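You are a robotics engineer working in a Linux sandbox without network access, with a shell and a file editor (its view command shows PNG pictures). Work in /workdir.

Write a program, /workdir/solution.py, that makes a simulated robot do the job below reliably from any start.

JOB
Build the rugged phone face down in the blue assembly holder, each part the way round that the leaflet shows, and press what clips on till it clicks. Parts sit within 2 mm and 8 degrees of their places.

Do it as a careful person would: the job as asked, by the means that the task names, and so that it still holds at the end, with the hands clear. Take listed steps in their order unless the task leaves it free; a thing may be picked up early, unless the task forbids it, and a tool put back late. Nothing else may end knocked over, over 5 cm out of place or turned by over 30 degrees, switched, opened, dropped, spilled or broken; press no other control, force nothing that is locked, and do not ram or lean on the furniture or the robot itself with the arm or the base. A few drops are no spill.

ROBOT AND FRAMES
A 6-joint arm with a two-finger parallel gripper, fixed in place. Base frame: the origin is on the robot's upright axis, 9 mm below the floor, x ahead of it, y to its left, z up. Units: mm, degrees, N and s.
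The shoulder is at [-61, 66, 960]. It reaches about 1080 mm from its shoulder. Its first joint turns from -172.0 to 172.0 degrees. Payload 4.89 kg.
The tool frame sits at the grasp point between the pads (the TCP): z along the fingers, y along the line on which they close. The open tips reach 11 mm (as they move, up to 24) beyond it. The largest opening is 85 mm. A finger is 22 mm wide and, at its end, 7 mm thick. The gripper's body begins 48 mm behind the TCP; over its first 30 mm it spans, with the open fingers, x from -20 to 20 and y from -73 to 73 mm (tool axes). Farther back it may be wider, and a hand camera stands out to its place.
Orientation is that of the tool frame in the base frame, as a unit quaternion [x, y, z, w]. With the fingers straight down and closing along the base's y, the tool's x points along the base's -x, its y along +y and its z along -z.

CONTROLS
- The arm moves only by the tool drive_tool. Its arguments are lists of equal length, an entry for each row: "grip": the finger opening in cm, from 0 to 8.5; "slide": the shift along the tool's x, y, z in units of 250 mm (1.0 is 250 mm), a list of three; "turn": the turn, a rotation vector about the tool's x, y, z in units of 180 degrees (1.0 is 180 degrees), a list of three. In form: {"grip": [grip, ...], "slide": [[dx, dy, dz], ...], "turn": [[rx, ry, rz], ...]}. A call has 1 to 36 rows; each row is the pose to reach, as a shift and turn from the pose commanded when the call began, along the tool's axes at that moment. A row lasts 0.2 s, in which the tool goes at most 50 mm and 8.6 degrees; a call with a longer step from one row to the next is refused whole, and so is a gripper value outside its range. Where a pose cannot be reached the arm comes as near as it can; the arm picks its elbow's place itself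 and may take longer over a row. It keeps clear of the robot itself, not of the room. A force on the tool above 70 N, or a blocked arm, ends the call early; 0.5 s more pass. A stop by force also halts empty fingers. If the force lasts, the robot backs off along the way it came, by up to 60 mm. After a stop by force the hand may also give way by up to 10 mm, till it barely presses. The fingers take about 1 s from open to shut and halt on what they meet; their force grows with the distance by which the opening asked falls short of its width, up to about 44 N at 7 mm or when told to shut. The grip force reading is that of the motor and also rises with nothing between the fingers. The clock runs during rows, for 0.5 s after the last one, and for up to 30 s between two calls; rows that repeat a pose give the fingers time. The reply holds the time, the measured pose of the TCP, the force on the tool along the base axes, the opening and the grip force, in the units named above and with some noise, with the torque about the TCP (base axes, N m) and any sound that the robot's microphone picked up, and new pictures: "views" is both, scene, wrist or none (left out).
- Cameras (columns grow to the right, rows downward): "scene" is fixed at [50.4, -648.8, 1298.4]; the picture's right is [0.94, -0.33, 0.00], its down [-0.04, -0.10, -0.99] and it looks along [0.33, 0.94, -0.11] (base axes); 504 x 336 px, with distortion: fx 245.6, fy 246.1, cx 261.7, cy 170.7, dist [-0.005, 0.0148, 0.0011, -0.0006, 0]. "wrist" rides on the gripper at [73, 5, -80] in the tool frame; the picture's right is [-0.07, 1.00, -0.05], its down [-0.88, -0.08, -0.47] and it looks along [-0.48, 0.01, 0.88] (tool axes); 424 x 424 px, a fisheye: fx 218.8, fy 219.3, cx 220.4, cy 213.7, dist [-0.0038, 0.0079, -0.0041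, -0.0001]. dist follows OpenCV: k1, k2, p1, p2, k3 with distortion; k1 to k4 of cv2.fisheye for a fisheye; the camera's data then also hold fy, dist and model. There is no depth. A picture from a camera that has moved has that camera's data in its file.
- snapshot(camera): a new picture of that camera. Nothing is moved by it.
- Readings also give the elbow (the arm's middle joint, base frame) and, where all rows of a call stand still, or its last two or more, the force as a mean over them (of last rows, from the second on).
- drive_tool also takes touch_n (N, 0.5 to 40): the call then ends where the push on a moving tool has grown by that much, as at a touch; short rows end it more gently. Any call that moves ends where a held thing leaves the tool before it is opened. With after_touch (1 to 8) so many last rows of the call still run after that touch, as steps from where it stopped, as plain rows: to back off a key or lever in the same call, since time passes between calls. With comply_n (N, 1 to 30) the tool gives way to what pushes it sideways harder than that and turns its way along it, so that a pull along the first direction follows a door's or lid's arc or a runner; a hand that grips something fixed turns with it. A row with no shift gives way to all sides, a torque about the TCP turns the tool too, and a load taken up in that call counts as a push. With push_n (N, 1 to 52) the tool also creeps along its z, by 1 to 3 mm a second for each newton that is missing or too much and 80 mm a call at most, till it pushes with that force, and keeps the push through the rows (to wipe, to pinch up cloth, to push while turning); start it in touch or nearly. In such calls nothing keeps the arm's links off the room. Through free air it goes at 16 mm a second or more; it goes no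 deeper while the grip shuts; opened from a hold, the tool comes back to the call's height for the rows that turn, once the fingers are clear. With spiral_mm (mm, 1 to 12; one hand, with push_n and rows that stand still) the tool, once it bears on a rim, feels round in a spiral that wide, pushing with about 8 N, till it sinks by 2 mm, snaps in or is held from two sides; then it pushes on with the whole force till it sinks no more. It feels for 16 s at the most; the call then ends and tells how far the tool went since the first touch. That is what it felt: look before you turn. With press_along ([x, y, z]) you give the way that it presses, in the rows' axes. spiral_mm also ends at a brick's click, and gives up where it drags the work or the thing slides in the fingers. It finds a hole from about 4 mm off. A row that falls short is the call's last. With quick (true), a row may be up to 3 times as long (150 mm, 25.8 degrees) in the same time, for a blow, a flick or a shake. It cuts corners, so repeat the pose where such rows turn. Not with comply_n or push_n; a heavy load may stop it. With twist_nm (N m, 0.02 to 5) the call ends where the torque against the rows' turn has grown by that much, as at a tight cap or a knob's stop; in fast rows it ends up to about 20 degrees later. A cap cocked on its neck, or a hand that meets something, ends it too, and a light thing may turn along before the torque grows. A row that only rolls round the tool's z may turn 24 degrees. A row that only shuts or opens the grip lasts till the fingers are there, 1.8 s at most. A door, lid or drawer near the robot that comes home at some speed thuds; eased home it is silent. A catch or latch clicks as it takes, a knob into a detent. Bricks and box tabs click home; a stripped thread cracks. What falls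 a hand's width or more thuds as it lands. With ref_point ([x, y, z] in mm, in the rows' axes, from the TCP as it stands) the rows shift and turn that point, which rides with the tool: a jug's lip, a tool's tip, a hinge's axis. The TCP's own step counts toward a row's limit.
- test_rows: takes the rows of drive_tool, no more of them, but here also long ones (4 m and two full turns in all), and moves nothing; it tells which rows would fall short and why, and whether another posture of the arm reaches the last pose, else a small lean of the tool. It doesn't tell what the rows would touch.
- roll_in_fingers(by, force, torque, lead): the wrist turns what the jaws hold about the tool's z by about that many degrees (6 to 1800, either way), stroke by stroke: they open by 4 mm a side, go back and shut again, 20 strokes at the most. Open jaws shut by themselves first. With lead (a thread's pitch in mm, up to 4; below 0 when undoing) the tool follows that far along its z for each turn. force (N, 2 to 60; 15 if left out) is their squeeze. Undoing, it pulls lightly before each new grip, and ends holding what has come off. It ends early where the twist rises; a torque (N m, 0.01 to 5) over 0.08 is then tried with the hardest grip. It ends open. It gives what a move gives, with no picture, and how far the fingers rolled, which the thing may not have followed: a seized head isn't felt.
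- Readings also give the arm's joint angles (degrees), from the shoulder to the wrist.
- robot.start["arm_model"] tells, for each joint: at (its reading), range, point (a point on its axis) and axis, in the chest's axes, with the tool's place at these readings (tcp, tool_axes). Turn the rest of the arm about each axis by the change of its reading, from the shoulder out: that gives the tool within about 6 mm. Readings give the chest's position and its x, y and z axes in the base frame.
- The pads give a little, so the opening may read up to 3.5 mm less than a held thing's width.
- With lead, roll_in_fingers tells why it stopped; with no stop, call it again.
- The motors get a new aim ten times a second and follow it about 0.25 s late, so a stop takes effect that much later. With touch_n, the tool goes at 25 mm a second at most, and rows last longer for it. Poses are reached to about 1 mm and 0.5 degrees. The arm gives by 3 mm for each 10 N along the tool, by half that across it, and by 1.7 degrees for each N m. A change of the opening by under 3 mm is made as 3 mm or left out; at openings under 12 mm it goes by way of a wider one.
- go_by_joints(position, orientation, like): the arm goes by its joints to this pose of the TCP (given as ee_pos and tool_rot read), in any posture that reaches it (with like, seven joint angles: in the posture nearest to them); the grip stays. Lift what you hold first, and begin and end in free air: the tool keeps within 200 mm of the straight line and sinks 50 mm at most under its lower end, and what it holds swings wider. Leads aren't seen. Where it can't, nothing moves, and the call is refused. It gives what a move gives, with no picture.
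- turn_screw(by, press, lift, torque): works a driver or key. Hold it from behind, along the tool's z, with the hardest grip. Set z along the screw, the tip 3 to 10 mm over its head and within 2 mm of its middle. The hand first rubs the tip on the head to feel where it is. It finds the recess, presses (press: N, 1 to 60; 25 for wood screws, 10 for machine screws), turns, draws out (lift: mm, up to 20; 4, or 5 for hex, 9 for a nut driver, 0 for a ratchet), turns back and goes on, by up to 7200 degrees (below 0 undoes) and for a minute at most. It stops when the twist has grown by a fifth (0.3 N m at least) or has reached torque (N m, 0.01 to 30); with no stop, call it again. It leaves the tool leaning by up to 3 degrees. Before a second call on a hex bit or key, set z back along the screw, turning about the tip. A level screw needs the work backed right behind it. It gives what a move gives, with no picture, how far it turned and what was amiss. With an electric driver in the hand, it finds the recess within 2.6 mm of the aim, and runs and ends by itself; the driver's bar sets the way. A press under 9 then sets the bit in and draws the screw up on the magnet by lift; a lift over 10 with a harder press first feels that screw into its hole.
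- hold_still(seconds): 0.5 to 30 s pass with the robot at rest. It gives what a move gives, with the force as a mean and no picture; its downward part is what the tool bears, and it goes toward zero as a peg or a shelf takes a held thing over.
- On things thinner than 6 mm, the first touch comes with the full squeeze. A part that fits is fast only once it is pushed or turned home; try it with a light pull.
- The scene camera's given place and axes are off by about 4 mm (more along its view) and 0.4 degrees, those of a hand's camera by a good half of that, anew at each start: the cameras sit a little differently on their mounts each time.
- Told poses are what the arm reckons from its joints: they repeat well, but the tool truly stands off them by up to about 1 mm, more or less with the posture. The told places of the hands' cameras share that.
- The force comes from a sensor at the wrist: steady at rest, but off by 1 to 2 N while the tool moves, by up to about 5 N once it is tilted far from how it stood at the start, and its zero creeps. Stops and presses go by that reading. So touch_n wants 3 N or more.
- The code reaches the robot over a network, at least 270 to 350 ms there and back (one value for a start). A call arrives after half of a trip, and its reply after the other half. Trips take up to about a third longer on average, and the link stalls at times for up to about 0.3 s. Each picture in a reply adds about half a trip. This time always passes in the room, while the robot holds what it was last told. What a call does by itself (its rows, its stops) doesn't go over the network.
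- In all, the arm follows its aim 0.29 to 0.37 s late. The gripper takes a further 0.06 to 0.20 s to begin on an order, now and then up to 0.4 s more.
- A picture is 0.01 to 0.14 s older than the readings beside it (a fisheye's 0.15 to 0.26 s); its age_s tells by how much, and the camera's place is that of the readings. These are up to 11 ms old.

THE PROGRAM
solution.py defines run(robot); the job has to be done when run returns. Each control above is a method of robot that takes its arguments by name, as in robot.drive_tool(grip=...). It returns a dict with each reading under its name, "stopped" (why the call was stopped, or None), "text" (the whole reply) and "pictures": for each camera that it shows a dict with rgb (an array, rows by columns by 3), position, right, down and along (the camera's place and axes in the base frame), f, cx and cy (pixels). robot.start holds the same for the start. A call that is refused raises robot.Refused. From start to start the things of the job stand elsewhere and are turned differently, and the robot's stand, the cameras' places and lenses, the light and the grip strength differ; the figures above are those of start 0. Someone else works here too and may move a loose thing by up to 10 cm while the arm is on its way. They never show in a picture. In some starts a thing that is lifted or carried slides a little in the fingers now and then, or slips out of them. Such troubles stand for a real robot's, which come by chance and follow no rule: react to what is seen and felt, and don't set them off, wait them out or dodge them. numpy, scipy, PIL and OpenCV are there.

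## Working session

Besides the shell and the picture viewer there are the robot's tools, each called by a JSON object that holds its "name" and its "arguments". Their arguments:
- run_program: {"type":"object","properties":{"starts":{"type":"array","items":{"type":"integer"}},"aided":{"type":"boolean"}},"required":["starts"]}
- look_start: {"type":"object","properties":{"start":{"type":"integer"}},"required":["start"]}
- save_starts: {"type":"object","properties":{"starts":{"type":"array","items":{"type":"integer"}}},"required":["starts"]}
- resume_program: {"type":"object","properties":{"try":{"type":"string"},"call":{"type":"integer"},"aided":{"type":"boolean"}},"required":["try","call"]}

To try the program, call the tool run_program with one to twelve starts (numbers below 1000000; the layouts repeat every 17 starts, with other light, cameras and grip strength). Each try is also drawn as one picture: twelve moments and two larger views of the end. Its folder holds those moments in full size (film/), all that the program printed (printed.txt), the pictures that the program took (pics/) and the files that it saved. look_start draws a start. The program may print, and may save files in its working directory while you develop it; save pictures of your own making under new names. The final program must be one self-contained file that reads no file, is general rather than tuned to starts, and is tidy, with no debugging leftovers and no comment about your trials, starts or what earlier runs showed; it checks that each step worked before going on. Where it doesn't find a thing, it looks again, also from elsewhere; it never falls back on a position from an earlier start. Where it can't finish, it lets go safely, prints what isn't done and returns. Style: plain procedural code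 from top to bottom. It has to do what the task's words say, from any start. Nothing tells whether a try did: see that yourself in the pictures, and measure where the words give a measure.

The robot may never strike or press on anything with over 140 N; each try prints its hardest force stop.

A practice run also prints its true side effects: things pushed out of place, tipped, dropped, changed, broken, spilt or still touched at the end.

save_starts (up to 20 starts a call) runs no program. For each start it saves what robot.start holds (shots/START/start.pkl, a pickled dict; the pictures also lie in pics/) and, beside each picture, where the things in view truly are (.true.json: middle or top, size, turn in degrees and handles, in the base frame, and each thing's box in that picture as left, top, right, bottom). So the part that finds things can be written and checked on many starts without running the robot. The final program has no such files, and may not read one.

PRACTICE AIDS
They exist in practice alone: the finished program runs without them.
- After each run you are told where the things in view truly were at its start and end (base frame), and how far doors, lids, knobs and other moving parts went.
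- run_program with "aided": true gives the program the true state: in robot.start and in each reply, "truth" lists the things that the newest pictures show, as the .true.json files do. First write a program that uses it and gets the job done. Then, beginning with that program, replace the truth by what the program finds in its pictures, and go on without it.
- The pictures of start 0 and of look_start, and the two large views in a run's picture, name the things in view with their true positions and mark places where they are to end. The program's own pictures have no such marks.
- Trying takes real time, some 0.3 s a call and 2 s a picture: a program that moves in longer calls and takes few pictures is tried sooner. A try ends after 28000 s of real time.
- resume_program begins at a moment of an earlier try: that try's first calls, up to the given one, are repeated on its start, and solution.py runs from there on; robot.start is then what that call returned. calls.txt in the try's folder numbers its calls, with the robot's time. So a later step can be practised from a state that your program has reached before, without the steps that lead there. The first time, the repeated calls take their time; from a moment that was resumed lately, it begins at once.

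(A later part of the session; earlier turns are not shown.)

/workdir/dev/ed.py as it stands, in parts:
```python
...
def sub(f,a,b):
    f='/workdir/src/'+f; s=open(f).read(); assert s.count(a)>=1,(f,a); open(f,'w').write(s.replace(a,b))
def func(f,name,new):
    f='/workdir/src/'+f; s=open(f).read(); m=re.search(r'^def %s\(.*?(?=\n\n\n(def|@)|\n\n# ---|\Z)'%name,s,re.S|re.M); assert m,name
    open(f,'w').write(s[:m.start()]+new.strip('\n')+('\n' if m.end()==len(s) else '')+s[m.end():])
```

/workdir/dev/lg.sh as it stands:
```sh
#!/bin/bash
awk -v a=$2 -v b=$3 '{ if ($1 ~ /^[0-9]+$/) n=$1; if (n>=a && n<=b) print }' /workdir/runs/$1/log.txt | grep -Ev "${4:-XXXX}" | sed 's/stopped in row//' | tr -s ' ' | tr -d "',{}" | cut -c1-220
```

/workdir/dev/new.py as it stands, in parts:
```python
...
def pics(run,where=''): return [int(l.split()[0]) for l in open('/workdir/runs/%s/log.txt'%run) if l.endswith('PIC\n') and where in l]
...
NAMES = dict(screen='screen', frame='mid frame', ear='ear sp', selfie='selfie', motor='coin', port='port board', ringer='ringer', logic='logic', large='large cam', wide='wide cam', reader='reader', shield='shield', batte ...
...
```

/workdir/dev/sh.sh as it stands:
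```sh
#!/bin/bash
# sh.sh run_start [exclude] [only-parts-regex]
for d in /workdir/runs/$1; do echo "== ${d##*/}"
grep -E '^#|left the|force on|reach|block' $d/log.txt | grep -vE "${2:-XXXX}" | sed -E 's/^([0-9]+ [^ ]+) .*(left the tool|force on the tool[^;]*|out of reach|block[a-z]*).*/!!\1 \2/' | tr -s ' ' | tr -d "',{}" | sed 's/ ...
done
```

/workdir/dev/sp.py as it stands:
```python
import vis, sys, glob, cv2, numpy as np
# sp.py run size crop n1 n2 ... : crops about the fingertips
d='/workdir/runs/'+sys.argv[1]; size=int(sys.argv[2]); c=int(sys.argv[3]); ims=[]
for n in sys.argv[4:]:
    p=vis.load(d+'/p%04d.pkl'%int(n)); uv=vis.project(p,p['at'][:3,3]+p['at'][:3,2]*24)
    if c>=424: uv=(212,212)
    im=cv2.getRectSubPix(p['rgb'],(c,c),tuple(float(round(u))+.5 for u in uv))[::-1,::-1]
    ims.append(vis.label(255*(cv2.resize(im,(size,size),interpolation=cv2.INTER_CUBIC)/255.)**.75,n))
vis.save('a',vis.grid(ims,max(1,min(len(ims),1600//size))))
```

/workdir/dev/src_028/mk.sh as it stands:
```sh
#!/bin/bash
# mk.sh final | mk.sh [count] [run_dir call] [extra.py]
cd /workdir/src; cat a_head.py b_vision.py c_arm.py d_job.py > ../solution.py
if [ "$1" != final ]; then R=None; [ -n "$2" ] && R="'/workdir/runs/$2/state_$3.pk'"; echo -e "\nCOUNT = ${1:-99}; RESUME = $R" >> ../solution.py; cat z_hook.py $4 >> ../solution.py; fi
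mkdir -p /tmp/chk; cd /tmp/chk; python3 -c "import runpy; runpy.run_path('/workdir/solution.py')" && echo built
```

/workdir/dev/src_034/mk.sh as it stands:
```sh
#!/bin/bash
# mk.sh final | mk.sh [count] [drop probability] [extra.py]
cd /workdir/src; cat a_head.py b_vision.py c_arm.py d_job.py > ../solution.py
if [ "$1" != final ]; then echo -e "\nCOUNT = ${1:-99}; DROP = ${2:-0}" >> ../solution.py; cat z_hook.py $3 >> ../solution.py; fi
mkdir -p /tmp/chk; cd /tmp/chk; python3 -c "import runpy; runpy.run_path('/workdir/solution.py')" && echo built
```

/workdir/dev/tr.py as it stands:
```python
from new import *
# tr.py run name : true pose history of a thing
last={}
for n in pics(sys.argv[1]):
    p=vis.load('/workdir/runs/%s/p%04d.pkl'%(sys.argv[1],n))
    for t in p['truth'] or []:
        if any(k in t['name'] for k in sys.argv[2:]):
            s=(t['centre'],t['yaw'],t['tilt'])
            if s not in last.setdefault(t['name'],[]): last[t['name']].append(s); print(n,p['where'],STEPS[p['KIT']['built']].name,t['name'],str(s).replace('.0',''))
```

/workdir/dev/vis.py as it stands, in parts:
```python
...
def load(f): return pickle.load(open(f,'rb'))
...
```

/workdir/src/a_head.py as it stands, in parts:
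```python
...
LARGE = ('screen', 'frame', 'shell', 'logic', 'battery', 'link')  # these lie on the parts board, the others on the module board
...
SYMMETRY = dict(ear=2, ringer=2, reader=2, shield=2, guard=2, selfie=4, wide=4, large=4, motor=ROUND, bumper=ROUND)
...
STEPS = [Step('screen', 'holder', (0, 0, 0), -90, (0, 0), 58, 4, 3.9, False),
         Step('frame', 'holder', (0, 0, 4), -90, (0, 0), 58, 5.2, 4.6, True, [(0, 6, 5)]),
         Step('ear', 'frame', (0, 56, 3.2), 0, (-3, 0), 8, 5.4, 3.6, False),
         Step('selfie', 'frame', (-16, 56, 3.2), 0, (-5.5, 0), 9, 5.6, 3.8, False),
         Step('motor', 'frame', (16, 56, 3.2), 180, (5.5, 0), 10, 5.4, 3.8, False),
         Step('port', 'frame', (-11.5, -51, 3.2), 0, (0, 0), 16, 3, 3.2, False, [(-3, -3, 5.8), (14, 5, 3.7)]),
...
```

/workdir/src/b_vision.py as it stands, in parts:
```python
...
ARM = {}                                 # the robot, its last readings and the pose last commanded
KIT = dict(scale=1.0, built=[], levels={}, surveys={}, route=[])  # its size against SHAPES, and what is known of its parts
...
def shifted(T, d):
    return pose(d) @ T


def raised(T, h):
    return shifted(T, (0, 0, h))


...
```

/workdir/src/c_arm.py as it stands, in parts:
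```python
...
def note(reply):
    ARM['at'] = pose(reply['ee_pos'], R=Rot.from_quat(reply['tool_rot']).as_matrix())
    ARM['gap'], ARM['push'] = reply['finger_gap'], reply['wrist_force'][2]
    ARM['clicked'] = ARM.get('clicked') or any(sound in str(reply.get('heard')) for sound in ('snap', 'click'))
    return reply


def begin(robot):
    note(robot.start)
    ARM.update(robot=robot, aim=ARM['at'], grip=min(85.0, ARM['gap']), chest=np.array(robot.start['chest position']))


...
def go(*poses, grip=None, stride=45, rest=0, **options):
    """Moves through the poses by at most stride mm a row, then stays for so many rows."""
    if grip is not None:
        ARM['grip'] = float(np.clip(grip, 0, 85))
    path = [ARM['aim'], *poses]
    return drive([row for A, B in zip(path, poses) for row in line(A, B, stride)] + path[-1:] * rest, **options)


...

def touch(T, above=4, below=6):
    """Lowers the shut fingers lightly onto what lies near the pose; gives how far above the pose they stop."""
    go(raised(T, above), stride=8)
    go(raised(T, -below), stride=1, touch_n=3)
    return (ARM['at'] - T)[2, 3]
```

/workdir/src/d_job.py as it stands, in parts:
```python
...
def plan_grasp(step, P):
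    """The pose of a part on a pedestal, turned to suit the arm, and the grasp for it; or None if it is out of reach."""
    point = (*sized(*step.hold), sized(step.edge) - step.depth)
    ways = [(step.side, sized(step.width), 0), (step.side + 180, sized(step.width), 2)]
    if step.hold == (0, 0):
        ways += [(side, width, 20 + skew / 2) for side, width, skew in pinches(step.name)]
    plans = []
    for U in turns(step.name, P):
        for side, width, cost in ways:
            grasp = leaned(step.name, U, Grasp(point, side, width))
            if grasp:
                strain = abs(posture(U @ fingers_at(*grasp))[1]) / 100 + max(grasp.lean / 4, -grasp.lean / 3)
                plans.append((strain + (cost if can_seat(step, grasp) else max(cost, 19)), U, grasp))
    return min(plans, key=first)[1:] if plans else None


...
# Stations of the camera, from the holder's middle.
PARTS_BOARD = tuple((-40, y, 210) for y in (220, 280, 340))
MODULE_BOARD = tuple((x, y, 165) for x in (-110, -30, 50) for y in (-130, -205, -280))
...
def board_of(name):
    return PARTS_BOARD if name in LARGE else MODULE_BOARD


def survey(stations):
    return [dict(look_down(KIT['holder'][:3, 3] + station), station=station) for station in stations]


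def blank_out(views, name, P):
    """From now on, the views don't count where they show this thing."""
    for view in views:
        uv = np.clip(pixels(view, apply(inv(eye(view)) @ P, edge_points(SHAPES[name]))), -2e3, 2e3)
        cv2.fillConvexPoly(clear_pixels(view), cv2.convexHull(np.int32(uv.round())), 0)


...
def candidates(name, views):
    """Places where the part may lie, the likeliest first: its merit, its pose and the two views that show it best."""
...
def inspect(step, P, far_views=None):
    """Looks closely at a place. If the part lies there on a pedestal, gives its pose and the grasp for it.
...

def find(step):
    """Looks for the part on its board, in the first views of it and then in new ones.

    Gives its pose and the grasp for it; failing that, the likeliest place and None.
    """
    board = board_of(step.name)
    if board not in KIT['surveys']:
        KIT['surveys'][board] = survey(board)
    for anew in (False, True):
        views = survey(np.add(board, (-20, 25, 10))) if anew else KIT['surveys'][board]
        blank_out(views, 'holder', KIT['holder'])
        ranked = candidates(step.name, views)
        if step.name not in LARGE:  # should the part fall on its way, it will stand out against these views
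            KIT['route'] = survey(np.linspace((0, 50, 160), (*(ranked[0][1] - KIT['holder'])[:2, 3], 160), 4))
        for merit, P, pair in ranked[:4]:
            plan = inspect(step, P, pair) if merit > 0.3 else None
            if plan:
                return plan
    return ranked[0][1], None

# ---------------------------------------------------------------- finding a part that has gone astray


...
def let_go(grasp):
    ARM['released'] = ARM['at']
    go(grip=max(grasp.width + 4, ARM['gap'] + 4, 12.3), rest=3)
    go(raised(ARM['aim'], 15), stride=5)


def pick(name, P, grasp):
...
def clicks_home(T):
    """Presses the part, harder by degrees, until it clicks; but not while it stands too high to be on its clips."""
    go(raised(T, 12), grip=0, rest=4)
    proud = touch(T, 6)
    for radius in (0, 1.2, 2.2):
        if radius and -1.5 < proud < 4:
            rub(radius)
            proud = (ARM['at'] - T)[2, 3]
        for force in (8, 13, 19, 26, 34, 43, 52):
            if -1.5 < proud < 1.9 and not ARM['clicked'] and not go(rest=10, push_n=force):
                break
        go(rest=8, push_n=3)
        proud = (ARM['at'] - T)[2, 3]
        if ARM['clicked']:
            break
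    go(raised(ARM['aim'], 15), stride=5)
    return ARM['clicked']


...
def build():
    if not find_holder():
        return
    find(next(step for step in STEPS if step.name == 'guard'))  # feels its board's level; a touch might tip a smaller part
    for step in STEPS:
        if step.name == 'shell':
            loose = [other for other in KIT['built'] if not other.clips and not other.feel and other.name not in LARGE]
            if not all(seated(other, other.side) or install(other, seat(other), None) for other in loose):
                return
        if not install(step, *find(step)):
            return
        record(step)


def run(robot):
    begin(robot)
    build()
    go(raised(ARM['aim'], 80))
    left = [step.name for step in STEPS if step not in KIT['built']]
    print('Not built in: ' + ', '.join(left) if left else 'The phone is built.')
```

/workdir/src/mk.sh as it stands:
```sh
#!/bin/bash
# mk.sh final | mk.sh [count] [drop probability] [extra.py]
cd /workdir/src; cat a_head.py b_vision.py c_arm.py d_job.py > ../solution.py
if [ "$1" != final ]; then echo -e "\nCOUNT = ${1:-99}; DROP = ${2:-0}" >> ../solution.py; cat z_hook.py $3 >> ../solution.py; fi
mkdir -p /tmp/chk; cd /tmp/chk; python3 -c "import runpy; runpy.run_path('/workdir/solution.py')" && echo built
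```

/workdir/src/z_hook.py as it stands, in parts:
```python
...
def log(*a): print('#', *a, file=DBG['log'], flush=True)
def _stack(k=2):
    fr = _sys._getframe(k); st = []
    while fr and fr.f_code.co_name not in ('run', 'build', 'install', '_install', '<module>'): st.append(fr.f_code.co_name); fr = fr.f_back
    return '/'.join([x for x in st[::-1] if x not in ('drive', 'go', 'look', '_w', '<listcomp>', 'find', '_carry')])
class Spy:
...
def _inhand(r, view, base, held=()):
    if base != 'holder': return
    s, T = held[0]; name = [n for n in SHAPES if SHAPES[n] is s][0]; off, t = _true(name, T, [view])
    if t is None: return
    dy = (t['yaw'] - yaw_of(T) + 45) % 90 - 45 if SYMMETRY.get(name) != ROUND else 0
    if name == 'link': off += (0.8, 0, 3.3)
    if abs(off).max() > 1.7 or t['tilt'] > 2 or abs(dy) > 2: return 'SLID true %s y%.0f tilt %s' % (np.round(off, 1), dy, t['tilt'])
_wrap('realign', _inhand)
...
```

```bash
cd /workdir/dev && for r in 2 3 10; do echo == $r; python3 tr.py 034_start$r 'module b' 'guard' 'shield' | grep -v ' place \| bumper ' | cut -c1-120 | head -9; done; ./sh.sh 034_start2 'fit[125]|spot|cands|touch|click|placed' | sed -E 's/ wall.*//' | head -11 | cut -c1-200
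```

```text
== 2
2 find_holder/look_down screen copper shield can ([901, 6, 761], -91, 0)
2 find_holder/look_down screen black lens guard ([801, 32, 761], -91, 0)
2 find_holder/look_down screen module board ([826, 32, 752], -91, 0)
261 survey/look_down ringer copper shield can ([900, 8, 761], -90, 0)
496 inspect/look_over battery copper shield can ([882, 219, 766], -95, 0)
523 inspect/look_over link copper shield can ([882, 218, 766], -95, 0)
== 3
2 find_holder/look_down screen black lens guard ([712, 38, 753], -95, 0)
2 find_holder/look_down screen module board ([739, 36, 744], -95, 0)
4 find_holder/look_down screen copper shield can ([815, 3, 753], -95, 0)
271 survey/look_down ringer copper shield can ([816, 1, 753], -96, 0)
522 inspect/look_over battery copper shield can ([790, 221, 757], -96, 0)
644 inspect/look_over shell copper shield can ([789, 221, 757], -97, 0)
== 10
2 find_holder/look_down screen copper shield can ([837, -62, 757], -76, 0)
2 find_holder/look_down screen black lens guard ([731, -64, 757], -76, 0)
2 find_holder/look_down screen module board ([756, -57, 747], -76, 0)
455 inspect/look_over battery copper shield can ([820, 139, 762], -96, 0)
478 inspect/look_over link copper shield can ([821, 139, 762], -96, 0)
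521 inspect/look_over shell copper shield can ([820, 138, 762], -96, 0)
== 034_start2
fit3(.23 .15 4.37 y0.0) q0.89; fit9(1.34 .73 -.28 y0.1) q0.94; fit9(.07 .05 0 y0.0) q0.87; holder (849.9 236.9 754.3 y-95.1) s0.969 STATE holder 30
fit3(-.19 -.06 -.86 y0.0) q0.93; @64 plan (801.3 32.2 757.7 y88.8) s0 l0; fit3(.03 -.06 -.29 y0.0) q0.95; @78 plan (741.6 563.4 757.1 y86.2) s-90 l0; picked gap 56.0; STATE screen 93
fit3(-.05 -.06 -.67 y-.0) q0.94; @97 plan (732.3 478.8 757.1 y-95.5) s-90 l0; picked gap 56.0; STATE frame 129
fit3(-.27 .01 -.40 y-.0) q0.91; @141 plan (851.9 58.4 757.7 y92.9) s0 l0; picked gap 7.6; STATE ear 162
fit3(.01 0 .58 y-.0) q0.82; @174 plan (849.1 7.1 757.7 y175.1) s0 l0; picked gap 8.8; STATE selfie 195
fit3(-.01 0 -.29 y0.0) q0.93; @207 plan (750.6 -40.6 757.7 y0.0) s180 l0; picked gap 9.5; RUB 1.2; STATE motor 228
fit3(.04 0 .05 y0.0) q0.93; @240 plan (799.5 108.0 757.7 y-113.0) s0 l0; picked gap 15.7; STATE port 259
fit3(.31 .03 -.65 y-.0) q0.68; @271 plan (847.2 -39.7 757.7 y-79.4) s180 l0; picked gap 15.7; STATE ringer 287
fit3(.00 .11 -.97 y0.0) q0.85; @292 plan (876.5 548.7 757.1 y-91.3) s90 l24; picked gap 48.4; @301 ASIDE; @305 plan (732.3 479.0 757.1 y-95.1) s-90 l0; picked gap 48.4; STATE logic 330
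fit3(.18 -.84 4.11 y-.0) q0.68; @342 plan (902.2 -40.4 757.7 y-88.5) s-90 l0; picked gap 12.4; STATE large 368
```

```bash
cd /workdir/dev && ./lg.sh 034_start2 239 247 '^# (sz|fit)'; ./lg.sh 034_start3 246 258 '^# (sz|fit)'; python3 sp.py 034_start2 500 130 238 240;  ./lg.sh 034_start6 113 124 '^# (sz|fit)' | cut -c1-150
```

```text
239 inspect 489.6 [799.7 108.6 795.7] F [-0.33 -0.27 0.0] gap 40.5 40.9 0.0 
240 inspect PIC
# @240 plan (799.5 108.0 757.7 y-113.0) s0 l0
241 pick 491.7 touch_n: 4 [799.2 107.9 791.5] F [-0.14 -0.55 -0.02] gap 22.5 22.9 0.0 
242 pick 493.7 touch_n: 4 [799.4 108.0 782.3] F [-0.3 -0.5 0.6] gap 22.5 22.9 0.0 
243 pick/settle 495.5 [799.4 107.8 781.5] F [-0.2 -0.5 0.0] gap 22.5 22.9 0.0 
244 pick 497.8 [799.4 107.8 782.4] F [0.87 -0.92 1.04] gap 9.5 15.7 31.3 
245 pick 499.1 [799.3 107.9 793.1] F [-0.2 -0.3 -1.2] gap 9.5 15.7 31.3 
# picked gap 15.7
246 place/carry/travel 502.9 [801.5 252.2 791.5] F [0.4 -0.54 0.28] gap 9.5 15.7 31.8 
247 place PIC
246 pick/settle 483.4 [724.2 119.4 774.6] F [-0.7 0.0 -0.4] gap 22.3 22.8 0.1 
247 pick/settle 485.1 [723.9 119.5 774.1] F [-0.4 1.1 1.0] gap 22.3 22.8 0.8 
248 pick 487.5 [724.3 119.2 774.5] F [-1.6 0.8 1.31] gap 9.3 15.1 22.1 
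249 pick 488.8 [724.5 119.3 785.9] F [-1.0 0.5 -1.0] gap 9.3 15.1 21.9 
# picked gap 15.1
250 place/carry/travel 492.4 [711.4 255.6 784.1] F [-0.6 -0.1 -0.58] gap 9.3 15.1 22.4 
251 place PIC
252 place/settle 495.1 [711.5 255.6 783.1] F [-1.0 0.5 -0.1] gap 9.3 15.1 22.2 
253 place/settle 496.8 [710.3 255.7 782.9] F [-0.9 0.7 0.4] gap 9.3 15.1 21.6 
254 place/settle 498.6 [710.2 255.6 782.9] F [-0.3 0.5 -0.3] gap 9.3 15.1 21.8 
255 place/settle 500.3 [710.8 255.7 782.2] F [-0.7 -0.1 -0.8] gap 9.3 15.1 22.2 
256 place 502.4 touch_n: 3 [710.8 255.8 779.5] F [-0.8 0.1 0.0] gap 9.3 15.1 22.3 6: TOUCH
257 place 504.3 push_n: 1.5 [710.8 255.8 779.4] F [-0.77 0.16 1.68] gap 9.3 15.1 22.4 
258 place/let_go 506.1 [710.9 255.8 779.3] F [-0.19 0.43 2.28] gap 19.3 19.6 0.0 
113 place/let_go 218.7 [635.4 360.6 779.4] F [0.73 0.25 1.02] gap 58.7 58.8 0.1 
114 place/let_go 220.3 [635.2 360.3 794.4] F [0.7 -0.1 0.1] gap 58.7 58.8 0.0 
# @114 placed
115 seated/clicks_home 222.3 [640.4 360.3 798.1] F [-0.15 -0.02 -0.09] gap 0.0 0.0 46.8 
116 seated/clicks_home/touch 223.5 [640.5 360.5 792.2] F [0.7 0.1 0.6] gap 0.0 0.0 46.7 
117 seated/clicks_home/touch 225.9 touch_n: 3 [640.7 360.6 787.8] F [0.4 0.6 1.2] gap 0.0 0.0 49.7 8: TOUCH
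# touch 1.31
118 seated/clicks_home 228.9 push_n: 8 [641.1 360.8 787.4] F [-0.48 0.34 7.48] gap 0.0 0.0 49.4 
119 seated/clicks_home 231.9 push_n: 13 [641.2 360.9 787.3] F [-0.35 0.2 12.2] gap 0.0 0.0 49.9 
120 seated/clicks_home 235.0 push_n: 19 [641.2 361.0 787.1] F [-2.35 -0.6 18.49] gap 0.0 0.0 50.1 
121 seated/clicks_home 238.0 push_n: 26 [641.1 361.1 786.9] F [-3.9 -1.28 25.08] gap 0.0 0.0 49.6 
122 seated/clicks_home 239.4 push_n: 34 [641.4 360.9 786.6] F [-7.52 -2.62 31.0] gap 0.0 0.0 49.7 heard: snap | 3: the force on the tool passed its li
123 seated/clicks_home 242.0 push_n: 3 [641.3 360.9 786.6] F [1.4 0.26 3.11] gap 0.0 0.0 49.7 
124 seated/clicks_home 243.6 [641.5 361.0 800.8] F [0.6 0.1 0.7] gap 0.0 0.0 47.6 
# click34
# STATE frame 124 wall 209 cpu 26
# @124 cands 1.17(17 -286 3) 0.87(-78 -133 3) 0.74(14 -224 3)
```

View /workdir/pics/a.png

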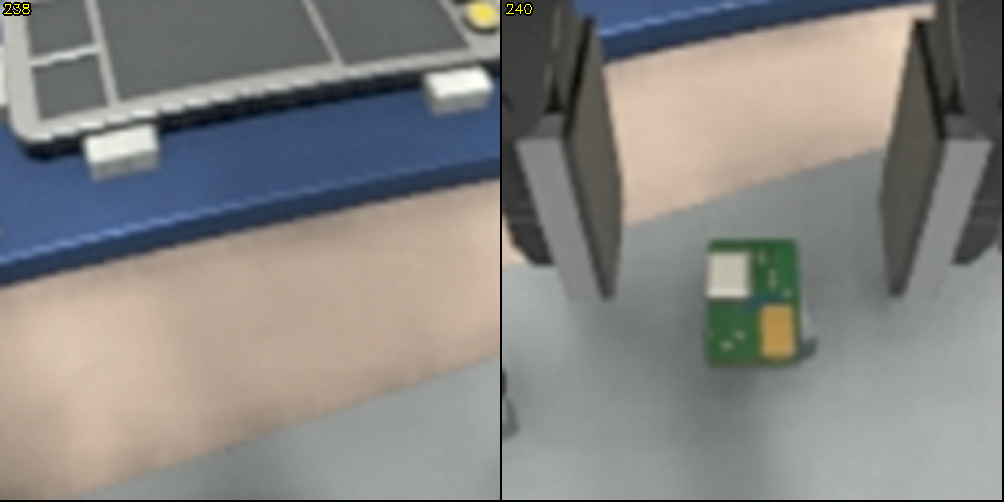

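```bash
cd /workdir/dev && cat > mv.py <<'EOF'
from new import *
# things that moved before their turn
for d in sorted(sum([glob.glob('/workdir/runs/'+a) for a in sys.argv[1:]],[])):
    run=d.split('/')[-1]; last={}; out=[]
    for n in pics(run):
        p=vis.load('%s/p%04d.pkl'%(d,n)); k=p['KIT']['built']
        for t in p['truth'] or []:
            idx=[i for i,s in enumerate(STEPS) if NAMES[s.name] in t['name']]
            if 'bumper' in t['name'] or idx and idx[0]<k or idx and idx[0]==k and ('place' in p['where'] or 'retrieve' in p['where']): continue
            c=np.array(t['centre']); olds=last.setdefault(t['name'],[c])
            dist=min(np.linalg.norm(c-o) for o in olds)
            if 4<dist<115: out.append('%d %s %.0f %s'%(n,t['name'],dist,p['where'][:20])); olds.append(c)
    print(run,out[:5])
EOF
python3 mv.py '034*' '028*' '027*' 2>&1 | cut -c1-260
```

```text
027_start14 []
027_start2 []
027_start3 []
027_start7 []
028_start0 []
028_start10 []
028_start11 ['181 coin motor 6 inspect']
028_start12 []
028_start13 []
028_start15 []
028_start16 []
028_start4 []
028_start5 []
028_start6 []
028_start8 ['242 ringer speaker 91 look_down', '250 leaflet 21 inspect/look_over']
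028_start9 []
034_start0 []
034_start10 []
034_start11 []
034_start12 []
034_start15 []
034_start16 []
034_start2 []
034_start3 []
034_start5 []
034_start6 []
034_start7 []
034_start9 []
```

```bash
cd /workdir/dev && cat > /tmp/e3.py <<'EOF'
import sys; sys.path.insert(0,'/workdir/dev')
from ed import *
sub('d_job.py',"for y in (220, 280, 340))","for y in (150, 215, 280, 340))")
func('d_job.py','find','''
def find(step):
    """Looks for the part on its board: where the last views of it suggest, then in new views, then from elsewhere.

    Gives its pose and the grasp for it; failing that, the likeliest place and None.
    """
    board = board_of(step.name)
    for attempt, stations in enumerate((board, board, np.add(board, (-20, 25, 10)))):
        if attempt or board not in KIT['surveys']:
            KIT['surveys'][board] = survey(stations)
            blank_out(KIT['surveys'][board], 'holder', KIT['holder'])
        ranked = candidates(step.name, KIT['surveys'][board])
        for merit, P, pair in ranked[:1 + 2 * attempt]:
            if merit < 0.3:
                break
            if step.name not in LARGE:  # should the part fall on its way, it will stand out against these views
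                KIT['route'] = survey(np.linspace((0, 50, 160), (*(P - KIT['holder'])[:2, 3], 160), 4))
            plan = inspect(step, P, pair)
            if plan:
                return plan
    return ranked[0][1], None
''')
sub('d_job.py',"""                plans.append((strain + (cost if can_seat""","""                if SYMMETRY.get(step.name) == 4:  # a square part goes in as it is laid out, not crosswise
                    strain += 10 * round((U[:3, 0] @ KIT['layout'][:3, 1]) ** 2)
                plans.append((strain + (cost if can_seat""")
sub('d_job.py',"""    find(next(step for step in STEPS if step.name == 'guard'))  # feels its board's level; a touch might tip a smaller part
""","""    # The lens guard gives the level and the turn of the module board; a touch might tip a smaller part over.
    KIT['layout'], _ = find(next(step for step in STEPS if step.name == 'guard'))
""")
sub('d_job.py',"""    go(raised(ARM['aim'], 15), stride=5)
    return ARM['clicked']
""","""    go(raised(ARM['aim'], 15), stride=5)
    return ARM['clicked'] or -1.5 < proud < 0.2
""")
func('d_job.py','run','''
def run(robot):
    begin(robot)
    try:
        build()
    except robot.Refused as refusal:
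        print('The robot refused a move:', refusal)
    if ARM['gap'] > ARM['grip'] + 3:
        go(raised(ARM['aim'], -80), stride=2, touch_n=3)
        go(grip=ARM['gap'] + 6, rest=3)
    go(raised(ARM['aim'], 80), stride=20)
    left = [step.name for step in STEPS if step not in KIT['built']]
    print('Not built in: ' + ', '.join(left) if left else 'The phone is built.')
''')
sub('z_hook.py',"    if abs(off).max() > 1.7 or t['tilt'] > 2","    if abs(off).max() > 2.4 or t['tilt'] > 4")
EOF
python3 /tmp/e3.py && ../src/mk.sh 99 0; python3 - <<'EOF'
import glob,re,numpy as np,collections
# height after the click, relative to the pre-click touch
R=collections.defaultdict(list)
for d in sorted(glob.glob('/workdir/runs/034*')):
    L=open(d+'/log.txt').read().split('\n')
    z=lambda l: eval(l[l.index('['):l.index(']')+1])[2]
    for i,l in enumerate(L):
        if l.startswith('# touch') and 'clicks_home' in L[i-1]:
            nxt=next((x.split()[2] for x in L[i:] if x.startswith('# STATE')),'?')
            e=next(x for x in L[i:] if "'push_n': 3}" in x); p=float(l.split()[2]); R[nxt].append((p,p+z(e)-z(L[i-1])))
        elif l.startswith('# touch') and 'lies_flat' in L[i-1]:
            nxt=next((x.split()[2] for x in L[i:] if x.startswith('# STATE')),'?'); p=float(l.split()[2]); R['flat '+nxt].append((p,p))
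for k,v in R.items(): v=np.array(v); print(k,len(v),v.min(0).round(2),v.max(0).round(2))
EOF
```

```text
built
flat screen 12 [-0.28 -0.28] [0.13 0.13]
frame 12 [ 0.99 -0.16] [1.48 1.22]
flat ear 12 [-0.47 -0.47] [0.19 0.19]
flat selfie 12 [-0.72 -0.72] [-0.18 -0.18]
flat motor 12 [-0.24 -0.24] [1.09 1.09]
flat port 24 [-0.52 -0.52] [0.24 0.24]
flat ringer 12 [-0.52 -0.52] [-0.08 -0.08]
flat logic 24 [-0.61 -0.61] [0.12 0.12]
large 12 [ 1.05 -0.23] [1.42 0.37]
wide 12 [ 0.97 -0.45] [1.37 0.17]
reader 12 [ 0.69 -0.64] [ 1.17 -0.07]
shield 12 [ 0.62 -0.81] [ 1.17 -0.17]
flat battery 24 [-0.35 -0.35] [0.08 0.08]
link 12 [ 0.67 -0.59] [ 1.15 -0.05]
flat link 12 [-0.74 -0.74] [-0.07 -0.07]
flat shell 48 [-0.62 -0.62] [0.69 0.69]
shell 12 [ 0.75 -0.43] [1.52 0.19]
guard 12 [ 0.85 -0.26] [1.4  0.16]
bumper 48 [ 1.07 -0.22] [1.8 0.6]
```

```bash
cd /workdir/dev && python3 - <<'EOF'
import sys; sys.path.insert(0,'/workdir/dev')
from ed import *
sub('d_job.py',"if -1.5 < proud < 1.9 and not","if -1.5 < proud < 1.9 + radius / 4 and not")
EOF
../src/mk.sh 99 0; for r in ../runs/034*; do awk '/STATE screen/{f=1} /STATE frame/{f=0} f && /clicks_home/ && /push_n|TOUCH/' $r/log.txt | sed -E 's/.* ([0-9.]+)\] F \[.* ([-0-9.]+)\] gap [0-9. ]*(heard)?.*/\1@\2\3/' | tr '\n' ' '; echo ${r##*_}; done
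```

```text
built
792.9@1.4 792.6@7.23 792.4@12.23 792.3@18.81 792.1@24.76 791.9@33.11 790.8@41.95heard 791.5@9.43 start0
784.1@1.2 784.1@7.21 783.9@12.6 783.4@18.47 783.3@25.16 782.2@32.87heard 783.0@7.83 start10
773.5@-0.3 773.1@7.67 773.0@12.68 772.9@18.64 772.7@25.51 772.6@33.12 772.5@42.26 772.2@50.88 773.3@11.5 773.3@3.77 773.3@7.46 773.1@12.58 773.0@18.51 772.8@25.03 772.5@33.09 772.4@42.38 771.4@50.87heard 772.1@10.91 start11
781.9@0.8 781.6@7.75 781.5@12.33 781.1@18.06 780.9@25.47 780.8@32.88 780.6@41.92 779.9@50.81heard 780.5@12.26 start12
791.0@1.0 790.7@7.42 790.1@12.26 789.9@18.55 789.2@24.94heard 789.8@6.22 start15
791.5@1.2 791.2@7.19 790.9@12.48 790.8@18.56 790.6@24.97 790.5@33.4 790.4@42.1 790.1@51.06 791.1@12.02 791.1@4.06 791.0@7.71 790.8@12.35 790.7@18.21 790.8@25.01 790.7@33.05 790.6@42.14 789.3@50.85heard 790.3@11.89 start16
788.6@0.9 788.2@7.11 787.9@12.55 787.8@18.11 787.6@25.37 786.6@32.51heard 787.2@8.02 start2
780.4@0.0 780.0@7.31 779.7@12.52 779.3@18.34 779.2@25.14 778.5@32.75heard 779.0@7.42 start3
778.7@0.1 778.4@7.51 778.2@12.24 778.1@18.31 777.9@25.47 778.0@33.17 777.9@42.07 777.8@50.95 778.6@12.3 778.6@3.42 778.4@7.5 778.3@12.31 778.1@18.36 778.2@25.21 778.1@33.03 778.0@42.1 777.8@50.91 778.7@12.02 778.7@2.97 778.5@7.63 778.3@12.26 777.9@18.08 777.7@25.19 777.5@33.12 776.7@41.95heard 777.6@9.56 start5
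787.8@1.2 787.4@7.48 787.3@12.2 787.1@18.49 786.9@25.08 786.6@31.0heard 786.6@3.11 start6
788.7@0.9 788.3@7.39 788.2@12.59 788.0@18.4 787.9@25.32 787.7@33.0 787.5@37.87heard 787.5@3.1 start7
780.6@1.4 780.3@7.25 780.2@12.41 780.1@18.35 780.0@25.06 779.9@32.85 779.7@42.08 779.6@51.06 780.5@12.58 780.5@3.98 780.4@7.44 780.3@12.39 780.0@17.84 780.0@25.12 779.9@33.04 779.8@42.05 779.6@50.79 780.6@12.65 780.4@4.11 780.3@7.62 780.1@12.38 780.2@18.19 779.8@25.23 779.4@33.18 778.6@41.8heard 779.2@10.47 start9
```

```bash
cd /workdir/dev && for s in 5 9 16 12 0; do awk '/STATE screen/{f=1} /STATE frame/{f=0} f && /clicks_home|place /' ../runs/034_start$s/log.txt | grep -vE "push_n': (8|13|19)}|PIC" | sed -E "s/^([0-9]+) [^ ]*\/?([a-z_]{3}) [0-9.]+ /\1 \2 /; s/gap.*(heard).*/\1/; s/gap.*//; s/[{}',]//g" | tr '\n' ';'; echo; echo; done
```

```text
112 ace touch_n: 3 [723.4 423.4 771.5] F [0.7 -0.6 0.1] ;113 ace push_n: 1.5 [723.4 423.5 771.4] F [0.56 -0.49 1.42] ;116 ome  [727.4 423.8 789.3] F [0.48 -0.69 -0.78] ;117 uch  [727.4 423.6 783.3] F [0.8 -0.4 -1.0] ;118 uch touch_n: 3 [727.7 423.8 778.7] F [0.3 -0.5 0.1] ;122 ome push_n: 26 [728.1 423.9 777.9] F [-4.74 -2.76 25.47] ;123 ome push_n: 34 [728.3 424.0 778.0] F [-7.28 -3.91 33.17] ;124 ome push_n: 43 [728.2 424.0 777.9] F [-10.35 -5.39 42.07] ;125 ome push_n: 52 [728.1 424.0 777.8] F [-13.4 -6.81 50.95] ;126 ome push_n: 3 [728.2 423.7 778.6] F [-1.66 -1.83 12.3] ;127 rub push_n: 4 [728.4 423.6 778.6] F [1.56 -0.38 3.42] ;131 ome push_n: 26 [728.6 424.1 778.2] F [-4.08 -2.58 25.21] ;132 ome push_n: 34 [728.5 424.2 778.1] F [-6.65 -3.69 33.03] ;133 ome push_n: 43 [728.4 424.2 778.0] F [-9.73 -5.12 42.1] ;134 ome push_n: 52 [728.4 424.3 777.8] F [-12.63 -6.56 50.91] ;135 ome push_n: 3 [728.1 424.3 778.7] F [-0.35 -1.36 12.02]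 ;136 rub push_n: 4 [728.2 424.0 778.7] F [1.71 -1.04 2.97] ;140 ome push_n: 26 [729.4 424.1 777.7] F [-3.3 -2.74 25.19] ;141 ome push_n: 34 [729.3 424.1 777.5] F [-5.44 -3.8 33.12] ;142 ome push_n: 43 [729.2 423.9 776.7] F [-9.04 -5.54 41.95] heard;143 ome push_n: 3 [728.5 423.7 777.6] F [0.56 -1.33 9.56] ;144 ome  [727.5 423.4 790.1] F [0.7 -1.2 -1.0] ;

115 ace touch_n: 3 [771.9 328.3 773.2] F [-0.4 -0.2 0.8] ;116 ace push_n: 1.5 [771.6 328.5 773.2] F [-0.2 -0.62 0.86] ;119 ome  [775.8 327.9 791.6] F [-0.59 -0.69 -0.2] ;120 uch  [775.7 327.9 785.0] F [-0.3 -0.4 0.3] ;121 uch touch_n: 3 [776.6 327.6 780.6] F [-0.2 -0.3 1.4] ;125 ome push_n: 26 [776.3 328.3 780.0] F [-7.63 -1.98 25.06] ;126 ome push_n: 34 [776.2 328.3 779.9] F [-9.68 -1.66 32.85] ;127 ome push_n: 43 [776.1 328.4 779.7] F [-12.91 -2.43 42.08] ;128 ome push_n: 52 [776.1 328.4 779.6] F [-15.89 -3.19 51.06] ;129 ome push_n: 3 [776.3 327.9 780.5] F [-2.78 -0.59 12.58] ;130 rub push_n: 4 [776.6 327.7 780.5] F [-0.04 -1.15 3.98] ;134 ome push_n: 26 [777.3 327.9 780.0] F [-4.91 -1.94 25.12] ;135 ome push_n: 34 [777.3 328.1 779.9] F [-7.73 -2.62 33.04] ;136 ome push_n: 43 [777.3 328.2 779.8] F [-11.39 -3.28 42.05] ;137 ome push_n: 52 [777.3 328.3 779.6] F [-15.47 -3.54 50.79] ;138 ome push_n: 3 [776.0 327.5 780.6] F [-1.96 -0.74 12.65] ;139 rub push_n: 4 [776.5 327.7 780.4] F [1.12 -1.33 4.11] ;143 ome push_n: 26 [777.5 327.8 779.8] F [-4.12 -2.38 25.23] ;144 ome push_n: 34 [777.5 327.6 779.4] F [-7.04 -3.11 33.18] ;145 ome push_n: 43 [777.5 327.8 778.6] F [-10.13 -3.75 41.8] heard;146 ome push_n: 3 [776.6 327.5 779.2] F [-1.34 -0.93 10.47] ;147 ome  [776.5 327.5 792.9] F [-0.4 -1.0 -0.5] ;

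115 ace touch_n: 3 [679.0 411.8 782.9] F [0.0 0.3 0.9] ;116 ace push_n: 1.5 [679.0 411.8 782.9] F [0.06 0.05 0.86] ;119 ome  [684.3 411.7 801.7] F [-0.21 0.42 0.09] ;120 uch  [684.4 411.8 795.4] F [0.3 -0.1 0.1] ;121 uch touch_n: 3 [684.5 411.8 791.5] F [-0.1 0.0 1.2] ;125 ome push_n: 26 [685.3 412.1 790.6] F [-4.42 -1.45 24.97] ;126 ome push_n: 34 [685.2 412.2 790.5] F [-7.36 -2.85 33.4] ;127 ome push_n: 43 [685.2 412.3 790.4] F [-10.18 -4.14 42.1] ;128 ome push_n: 52 [685.1 412.4 790.1] F [-14.36 -5.16 51.06] ;129 ome push_n: 3 [684.8 412.1 791.1] F [-1.94 -0.33 12.02] ;130 rub push_n: 4 [684.9 411.9 791.1] F [0.5 -0.23 4.06] ;134 ome push_n: 26 [685.1 412.1 790.8] F [-3.66 -1.13 25.01] ;135 ome push_n: 34 [685.1 412.2 790.7] F [-6.4 -2.38 33.05] ;136 ome push_n: 43 [685.0 412.3 790.6] F [-9.9 -3.62 42.14] ;137 ome push_n: 52 [684.8 412.2 789.3] F [-14.07 -4.75 50.85] heard;138 ome push_n: 3 [684.5 412.0 790.3] F [-2.05 -0.29 11.89] ;139 ome  [684.0 412.1 804.1] F [0.4 0.3 -0.7] ;

114 ace touch_n: 3 [721.8 331.3 773.4] F [-0.2 0.0 0.6] ;115 ace push_n: 1.5 [721.8 331.4 773.4] F [-0.24 -0.03 0.92] ;118 ome  [726.3 331.8 791.7] F [-0.13 -0.21 -0.06] ;119 uch  [726.2 331.8 786.5] F [0.1 -0.4 0.2] ;120 uch touch_n: 3 [726.6 331.7 781.9] F [0.2 -0.4 0.8] ;124 ome push_n: 26 [726.9 332.1 780.9] F [-7.85 -2.97 25.47] ;125 ome push_n: 34 [726.8 332.2 780.8] F [-9.92 -3.69 32.88] ;126 ome push_n: 43 [726.7 332.1 780.6] F [-12.69 -4.63 41.92] ;127 ome push_n: 52 [726.6 332.0 779.9] F [-15.79 -5.75 50.81] heard;128 ome push_n: 3 [726.7 332.0 780.5] F [-3.11 -1.41 12.26] ;129 ome  [726.7 331.9 794.3] F [0.0 -0.1 0.3] ;

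110 ace touch_n: 3 [674.0 379.3 784.0] F [0.2 -0.1 1.4] ;111 ace push_n: 1.5 [674.0 379.3 784.0] F [-0.06 -0.23 0.95] ;114 ome  [679.4 379.2 803.1] F [0.14 -0.32 0.03] ;115 uch  [679.5 379.5 797.2] F [0.4 -0.6 0.7] ;116 uch touch_n: 3 [679.6 379.2 792.9] F [0.3 -0.2 1.4] ;120 ome push_n: 26 [680.1 379.6 792.1] F [-7.0 -2.97 24.76] ;121 ome push_n: 34 [680.0 379.7 791.9] F [-9.51 -3.71 33.11] ;122 ome push_n: 43 [679.9 379.5 790.8] F [-12.34 -5.1 41.95] heard;123 ome push_n: 3 [679.7 379.5 791.5] F [-1.5 -1.4 9.43] ;124 ome  [679.6 379.4 804.8] F [0.1 -0.2 0.2] ;
```

```bash
cd /workdir/dev && python3 - <<'EOF'
import sys; sys.path.insert(0,'/workdir/dev')
from ed import *
sub('c_arm.py',"ARM['gap'], ARM['push'] = reply['finger_gap'], reply['wrist_force'][2]","ARM['gap'], ARM['force'] = reply['finger_gap'], np.array(reply['wrist_force'])")
sub('c_arm.py',"ARM['push']","ARM['force'][2]")
sub('d_job.py',"ARM['push']","ARM['force'][2]")
sub('c_arm.py',"def touch(T,",'''def bear_down(force):
    """Presses with the force. The arm strains sideways as it gives, so the hand also yields to the sideways push."""
    return go(shifted(ARM['aim'], 0.17 * ARM['force'] * (1, 1, 0)), rest=9, push_n=float(force))


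def touch(T,''')
sub('d_job.py',"""        for force in (8, 13, 19, 26, 34, 43, 52):
            if -1.5 < proud < 1.9 + radius / 4 and not ARM['clicked'] and not go(rest=10, push_n=force):
                break
        go(rest=8, push_n=3)
""","""        for force in (8, 13, 19, 26, 34, 43, 52, 52):
            if ARM['clicked'] or not -1.5 < proud < 1.9 + radius / 4 or not bear_down(force):
                break
        for force in (*np.arange(ARM['force'][2] - 16, 3, -16), 3):
            bear_down(force)
""")
sub('z_hook.py',"'find', '_carry')","'find', '_carry', 'bear_down')")
EOF
../src/mk.sh 2 0
```

```text
built
```

{"name": "run_program", "arguments": {"starts": [5,9,11,16], "aided": true}}

```text
start 5: the program ran to its end; ended at 256 s after 130 calls; force stops 0; side effects: none; picture: runs/035_start5/film.png
truly, at the start (base frame, mm): touch screen module middle [593.0, 706.0, 751.0], turned -74.0 degrees; logic board middle [717.0, 741.0, 750.0], turned -74.0 degrees; ringer speaker middle [788.0, 135.0, 752.0], turned -95.0 degrees; green port board middle [690.0, 265.0, 752.0], turned -65.0 degrees; rugged phone battery middle [739.0, 662.0, 752.0], turned -74.0 degrees; metal mid frame middle [615.0, 627.0, 751.0], turned -74.0 degrees; copper shield can middle [826.0, 198.0, 751.0], turned -75.0 degrees; orange link strip middle [761.0, 584.0, 751.0], turned -74.0 degrees; orange back shell middle [637.0, 548.0, 754.0], turned -74.0 degrees; black lens guard middle [713.0, 194.0, 751.0], turned -75.0 degrees; phone parts board middle [665.0, 641.0, 746.0], turned -74.0 degrees; module board middle [739.0, 201.0, 743.0], turned -75.0 degrees
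truly, at the end (base frame, mm): touch screen module middle [722.0, 423.0, 748.0], turned -85.0 degrees; logic board middle [717.0, 741.0, 750.0], turned -74.0 degrees; ear speaker middle [760.0, 232.0, 752.0], turned -75.0 degrees; coin motor middle [643.0, 254.0, 752.0], turned 104.0 degrees; ringer speaker middle [788.0, 135.0, 752.0], turned -95.0 degrees; green port board middle [690.0, 265.0, 752.0], turned -65.0 degrees; rugged phone battery middle [739.0, 662.0, 752.0], turned -74.0 degrees; metal mid frame middle [722.0, 423.0, 752.0], turned -85.0 degrees; large camera middle [803.0, 292.0, 752.0], turned -49.0 degrees; blue wide camera middle [813.0, 246.0, 752.0], turned -75.0 degrees; copper shield can middle [826.0, 198.0, 751.0], turned -75.0 degrees; white card reader middle [836.0, 148.0, 751.0], turned 109.0 degrees; orange link strip middle [761.0, 584.0, 751.0], turned -74.0 degrees; orange back shell middle [637.0, 548.0, 754.0], turned -74.0 degrees; black lens guard middle [713.0, 194.0, 751.0], turned -75.0 degrees; black rubber bumper middle [773.0, 181.0, 752.0], turned -64.0 degrees

start 9: the program ran to its end; ended at 259 s after 132 calls; force stops 0; side effects: none; picture: runs/035_start9/film.png
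truly, at the start (base frame, mm): touch screen module middle [710.0, 600.0, 752.0], turned -91.0 degrees; logic board middle [839.0, 600.0, 752.0], turned 71.0 degrees; ringer speaker middle [767.0, 67.0, 753.0], turned 109.0 degrees; green port board middle [691.0, 196.0, 753.0], turned 80.0 degrees; rugged phone battery middle [837.0, 517.0, 753.0], turned -91.0 degrees; metal mid frame middle [709.0, 519.0, 753.0], turned -91.0 degrees; copper shield can middle [814.0, 124.0, 753.0], turned -81.0 degrees; orange link strip middle [835.0, 437.0, 753.0], turned -91.0 degrees; orange back shell middle [707.0, 438.0, 755.0], turned -91.0 degrees; black lens guard middle [699.0, 129.0, 753.0], turned -81.0 degrees; black column foot middle [562.0, -184.0, 764.0], turned -96.0 degrees; white focus mount middle [691.0, -198.0, 772.0], turned -96.0 degrees; square microscope column middle [651.0, -76.0, 765.0], turned -96.0 degrees; stand parts board middle [696.0, -160.0, 746.0], turned -96.0 degrees; microscope base middle [683.0, -376.0, 747.0], turned -96.0 degrees; stereo microscope head middle [814.0, -203.0, 798.0], turned -96.0 degrees
truly, at the end (base frame, mm): logic board middle [839.0, 600.0, 752.0], turned 71.0 degrees; red selfie camera middle [630.0, 188.0, 753.0], turned -71.0 degrees; ear speaker middle [751.0, 160.0, 753.0], turned 85.0 degrees; coin motor middle [743.0, 207.0, 753.0], turned 99.0 degrees; ringer speaker middle [767.0, 67.0, 753.0], turned 109.0 degrees; green port board middle [691.0, 196.0, 753.0], turned 80.0 degrees; rugged phone battery middle [837.0, 517.0, 753.0], turned -91.0 degrees; metal mid frame middle [771.0, 328.0, 754.0], turned -96.0 degrees; large camera middle [819.0, 78.0, 753.0], turned 74.0 degrees; blue wide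 camera middle [806.0, 170.0, 753.0], turned -81.0 degrees; copper shield can middle [814.0, 124.0, 753.0], turned -81.0 degrees; white card reader middle [799.0, 218.0, 753.0], turned 177.0 degrees; orange link strip middle [835.0, 437.0, 753.0], turned -91.0 degrees; orange back shell middle [707.0, 438.0, 755.0], turned -91.0 degrees; black lens guard middle [699.0, 129.0, 753.0], turned -81.0 degrees; black rubber bumper middle [755.0, 113.0, 753.0], turned 106.0 degrees

start 11: the program ran to its end; ended at 554 s after 261 calls; force stops 0; side effects: none; picture: runs/035_start11/film.png
truly, at the start (base frame, mm): touch screen module middle [624.0, 725.0, 745.0], turned -92.0 degrees; logic board middle [751.0, 722.0, 744.0], turned 100.0 degrees; ringer speaker middle [700.0, 113.0, 746.0], turned -91.0 degrees; green port board middle [655.0, 272.0, 746.0], turned -91.0 degrees; rugged phone battery middle [751.0, 640.0, 746.0], turned -92.0 degrees; metal mid frame middle [621.0, 643.0, 745.0], turned -92.0 degrees; copper shield can middle [749.0, 167.0, 745.0], turned -70.0 degrees; orange link strip middle [748.0, 560.0, 745.0], turned -92.0 degrees; orange back shell middle [619.0, 561.0, 748.0], turned -92.0 degrees; black lens guard middle [653.0, 193.0, 745.0], turned -91.0 degrees; square microscope column middle [615.0, -31.0, 758.0], turned -91.0 degrees; white focus mount middle [667.0, -152.0, 765.0], turned -91.0 degrees; black column foot middle [534.0, -150.0, 757.0], turned -91.0 degrees; stereo microscope head middle [794.0, -145.0, 792.0], turned -91.0 degrees; stand parts board middle [669.0, -112.0, 738.0], turned -91.0 degrees; microscope base middle [676.0, -329.0, 740.0], turned -91.0 degrees
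truly, at the end (base frame, mm): touch screen module middle [696.0, 381.0, 742.0], turned -91.0 degrees; logic board middle [751.0, 722.0, 744.0], turned 100.0 degrees; red selfie camera middle [704.0, 270.0, 746.0], turned -91.0 degrees; ear speaker middle [701.0, 216.0, 746.0], turned 77.0 degrees; ringer speaker middle [700.0, 113.0, 746.0], turned -91.0 degrees; green port board middle [655.0, 272.0, 746.0], turned -91.0 degrees; rugged phone battery middle [751.0, 640.0, 746.0], turned -92.0 degrees; metal mid frame middle [696.0, 381.0, 746.0], turned -91.0 degrees; large camera middle [751.0, 270.0, 746.0], turned 97.0 degrees; blue wide camera middle [751.0, 217.0, 746.0], turned -91.0 degrees; copper shield can middle [749.0, 167.0, 745.0], turned -70.0 degrees; white card reader middle [749.0, 112.0, 745.0], turned -91.0 degrees; orange link strip middle [748.0, 560.0, 745.0], turned -91.0 degrees; orange back shell middle [619.0, 561.0, 748.0], turned -92.0 degrees; black lens guard middle [653.0, 193.0, 745.0], turned -91.0 degrees; black rubber bumper middle [606.0, 269.0, 746.0], turned 68.0 degrees

start 16: the program ran to its end; ended at 240 s after 127 calls; force stops 0; side effects: none; picture: runs/035_start16/film.png
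truly, at the start (base frame, mm): touch screen module middle [539.0, 732.0, 763.0], turned -85.0 degrees; ringer speaker middle [731.0, 119.0, 764.0], turned -71.0 degrees; green port board middle [632.0, 253.0, 764.0], turned -71.0 degrees; rugged phone battery middle [675.0, 651.0, 764.0], turned -87.0 degrees; metal mid frame middle [544.0, 645.0, 763.0], turned -87.0 degrees; orange link strip middle [679.0, 570.0, 763.0], turned -87.0 degrees; orange back shell middle [548.0, 561.0, 766.0], turned -87.0 degrees; black lens guard middle [657.0, 178.0, 763.0], turned -71.0 degrees
truly, at the end (base frame, mm): red selfie camera middle [679.0, 269.0, 764.0], turned -71.0 degrees; ear speaker middle [697.0, 219.0, 764.0], turned 96.0 degrees; coin motor middle [618.0, 136.0, 764.0], turned 128.0 degrees; ringer speaker middle [731.0, 119.0, 764.0], turned -71.0 degrees; green port board middle [632.0, 253.0, 764.0], turned -71.0 degrees; rugged phone battery middle [675.0, 651.0, 764.0], turned -87.0 degrees; metal mid frame middle [679.0, 413.0, 764.0], turned -88.0 degrees; large camera middle [727.0, 286.0, 764.0], turned -56.0 degrees; blue wide camera middle [744.0, 235.0, 764.0], turned 110.0 degrees; copper shield can middle [759.0, 187.0, 763.0], turned 130.0 degrees; white card reader middle [777.0, 135.0, 763.0], turned 115.0 degrees; orange link strip middle [679.0, 570.0, 763.0], turned -87.0 degrees; orange back shell middle [548.0, 561.0, 766.0], turned -87.0 degrees; black lens guard middle [657.0, 178.0, 763.0], turned -71.0 degrees; black rubber bumper middle [584.0, 237.0, 764.0], turned 109.0 degrees; black rubber bumper middle [601.0, 186.0, 764.0], turned 109.0 degrees
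```

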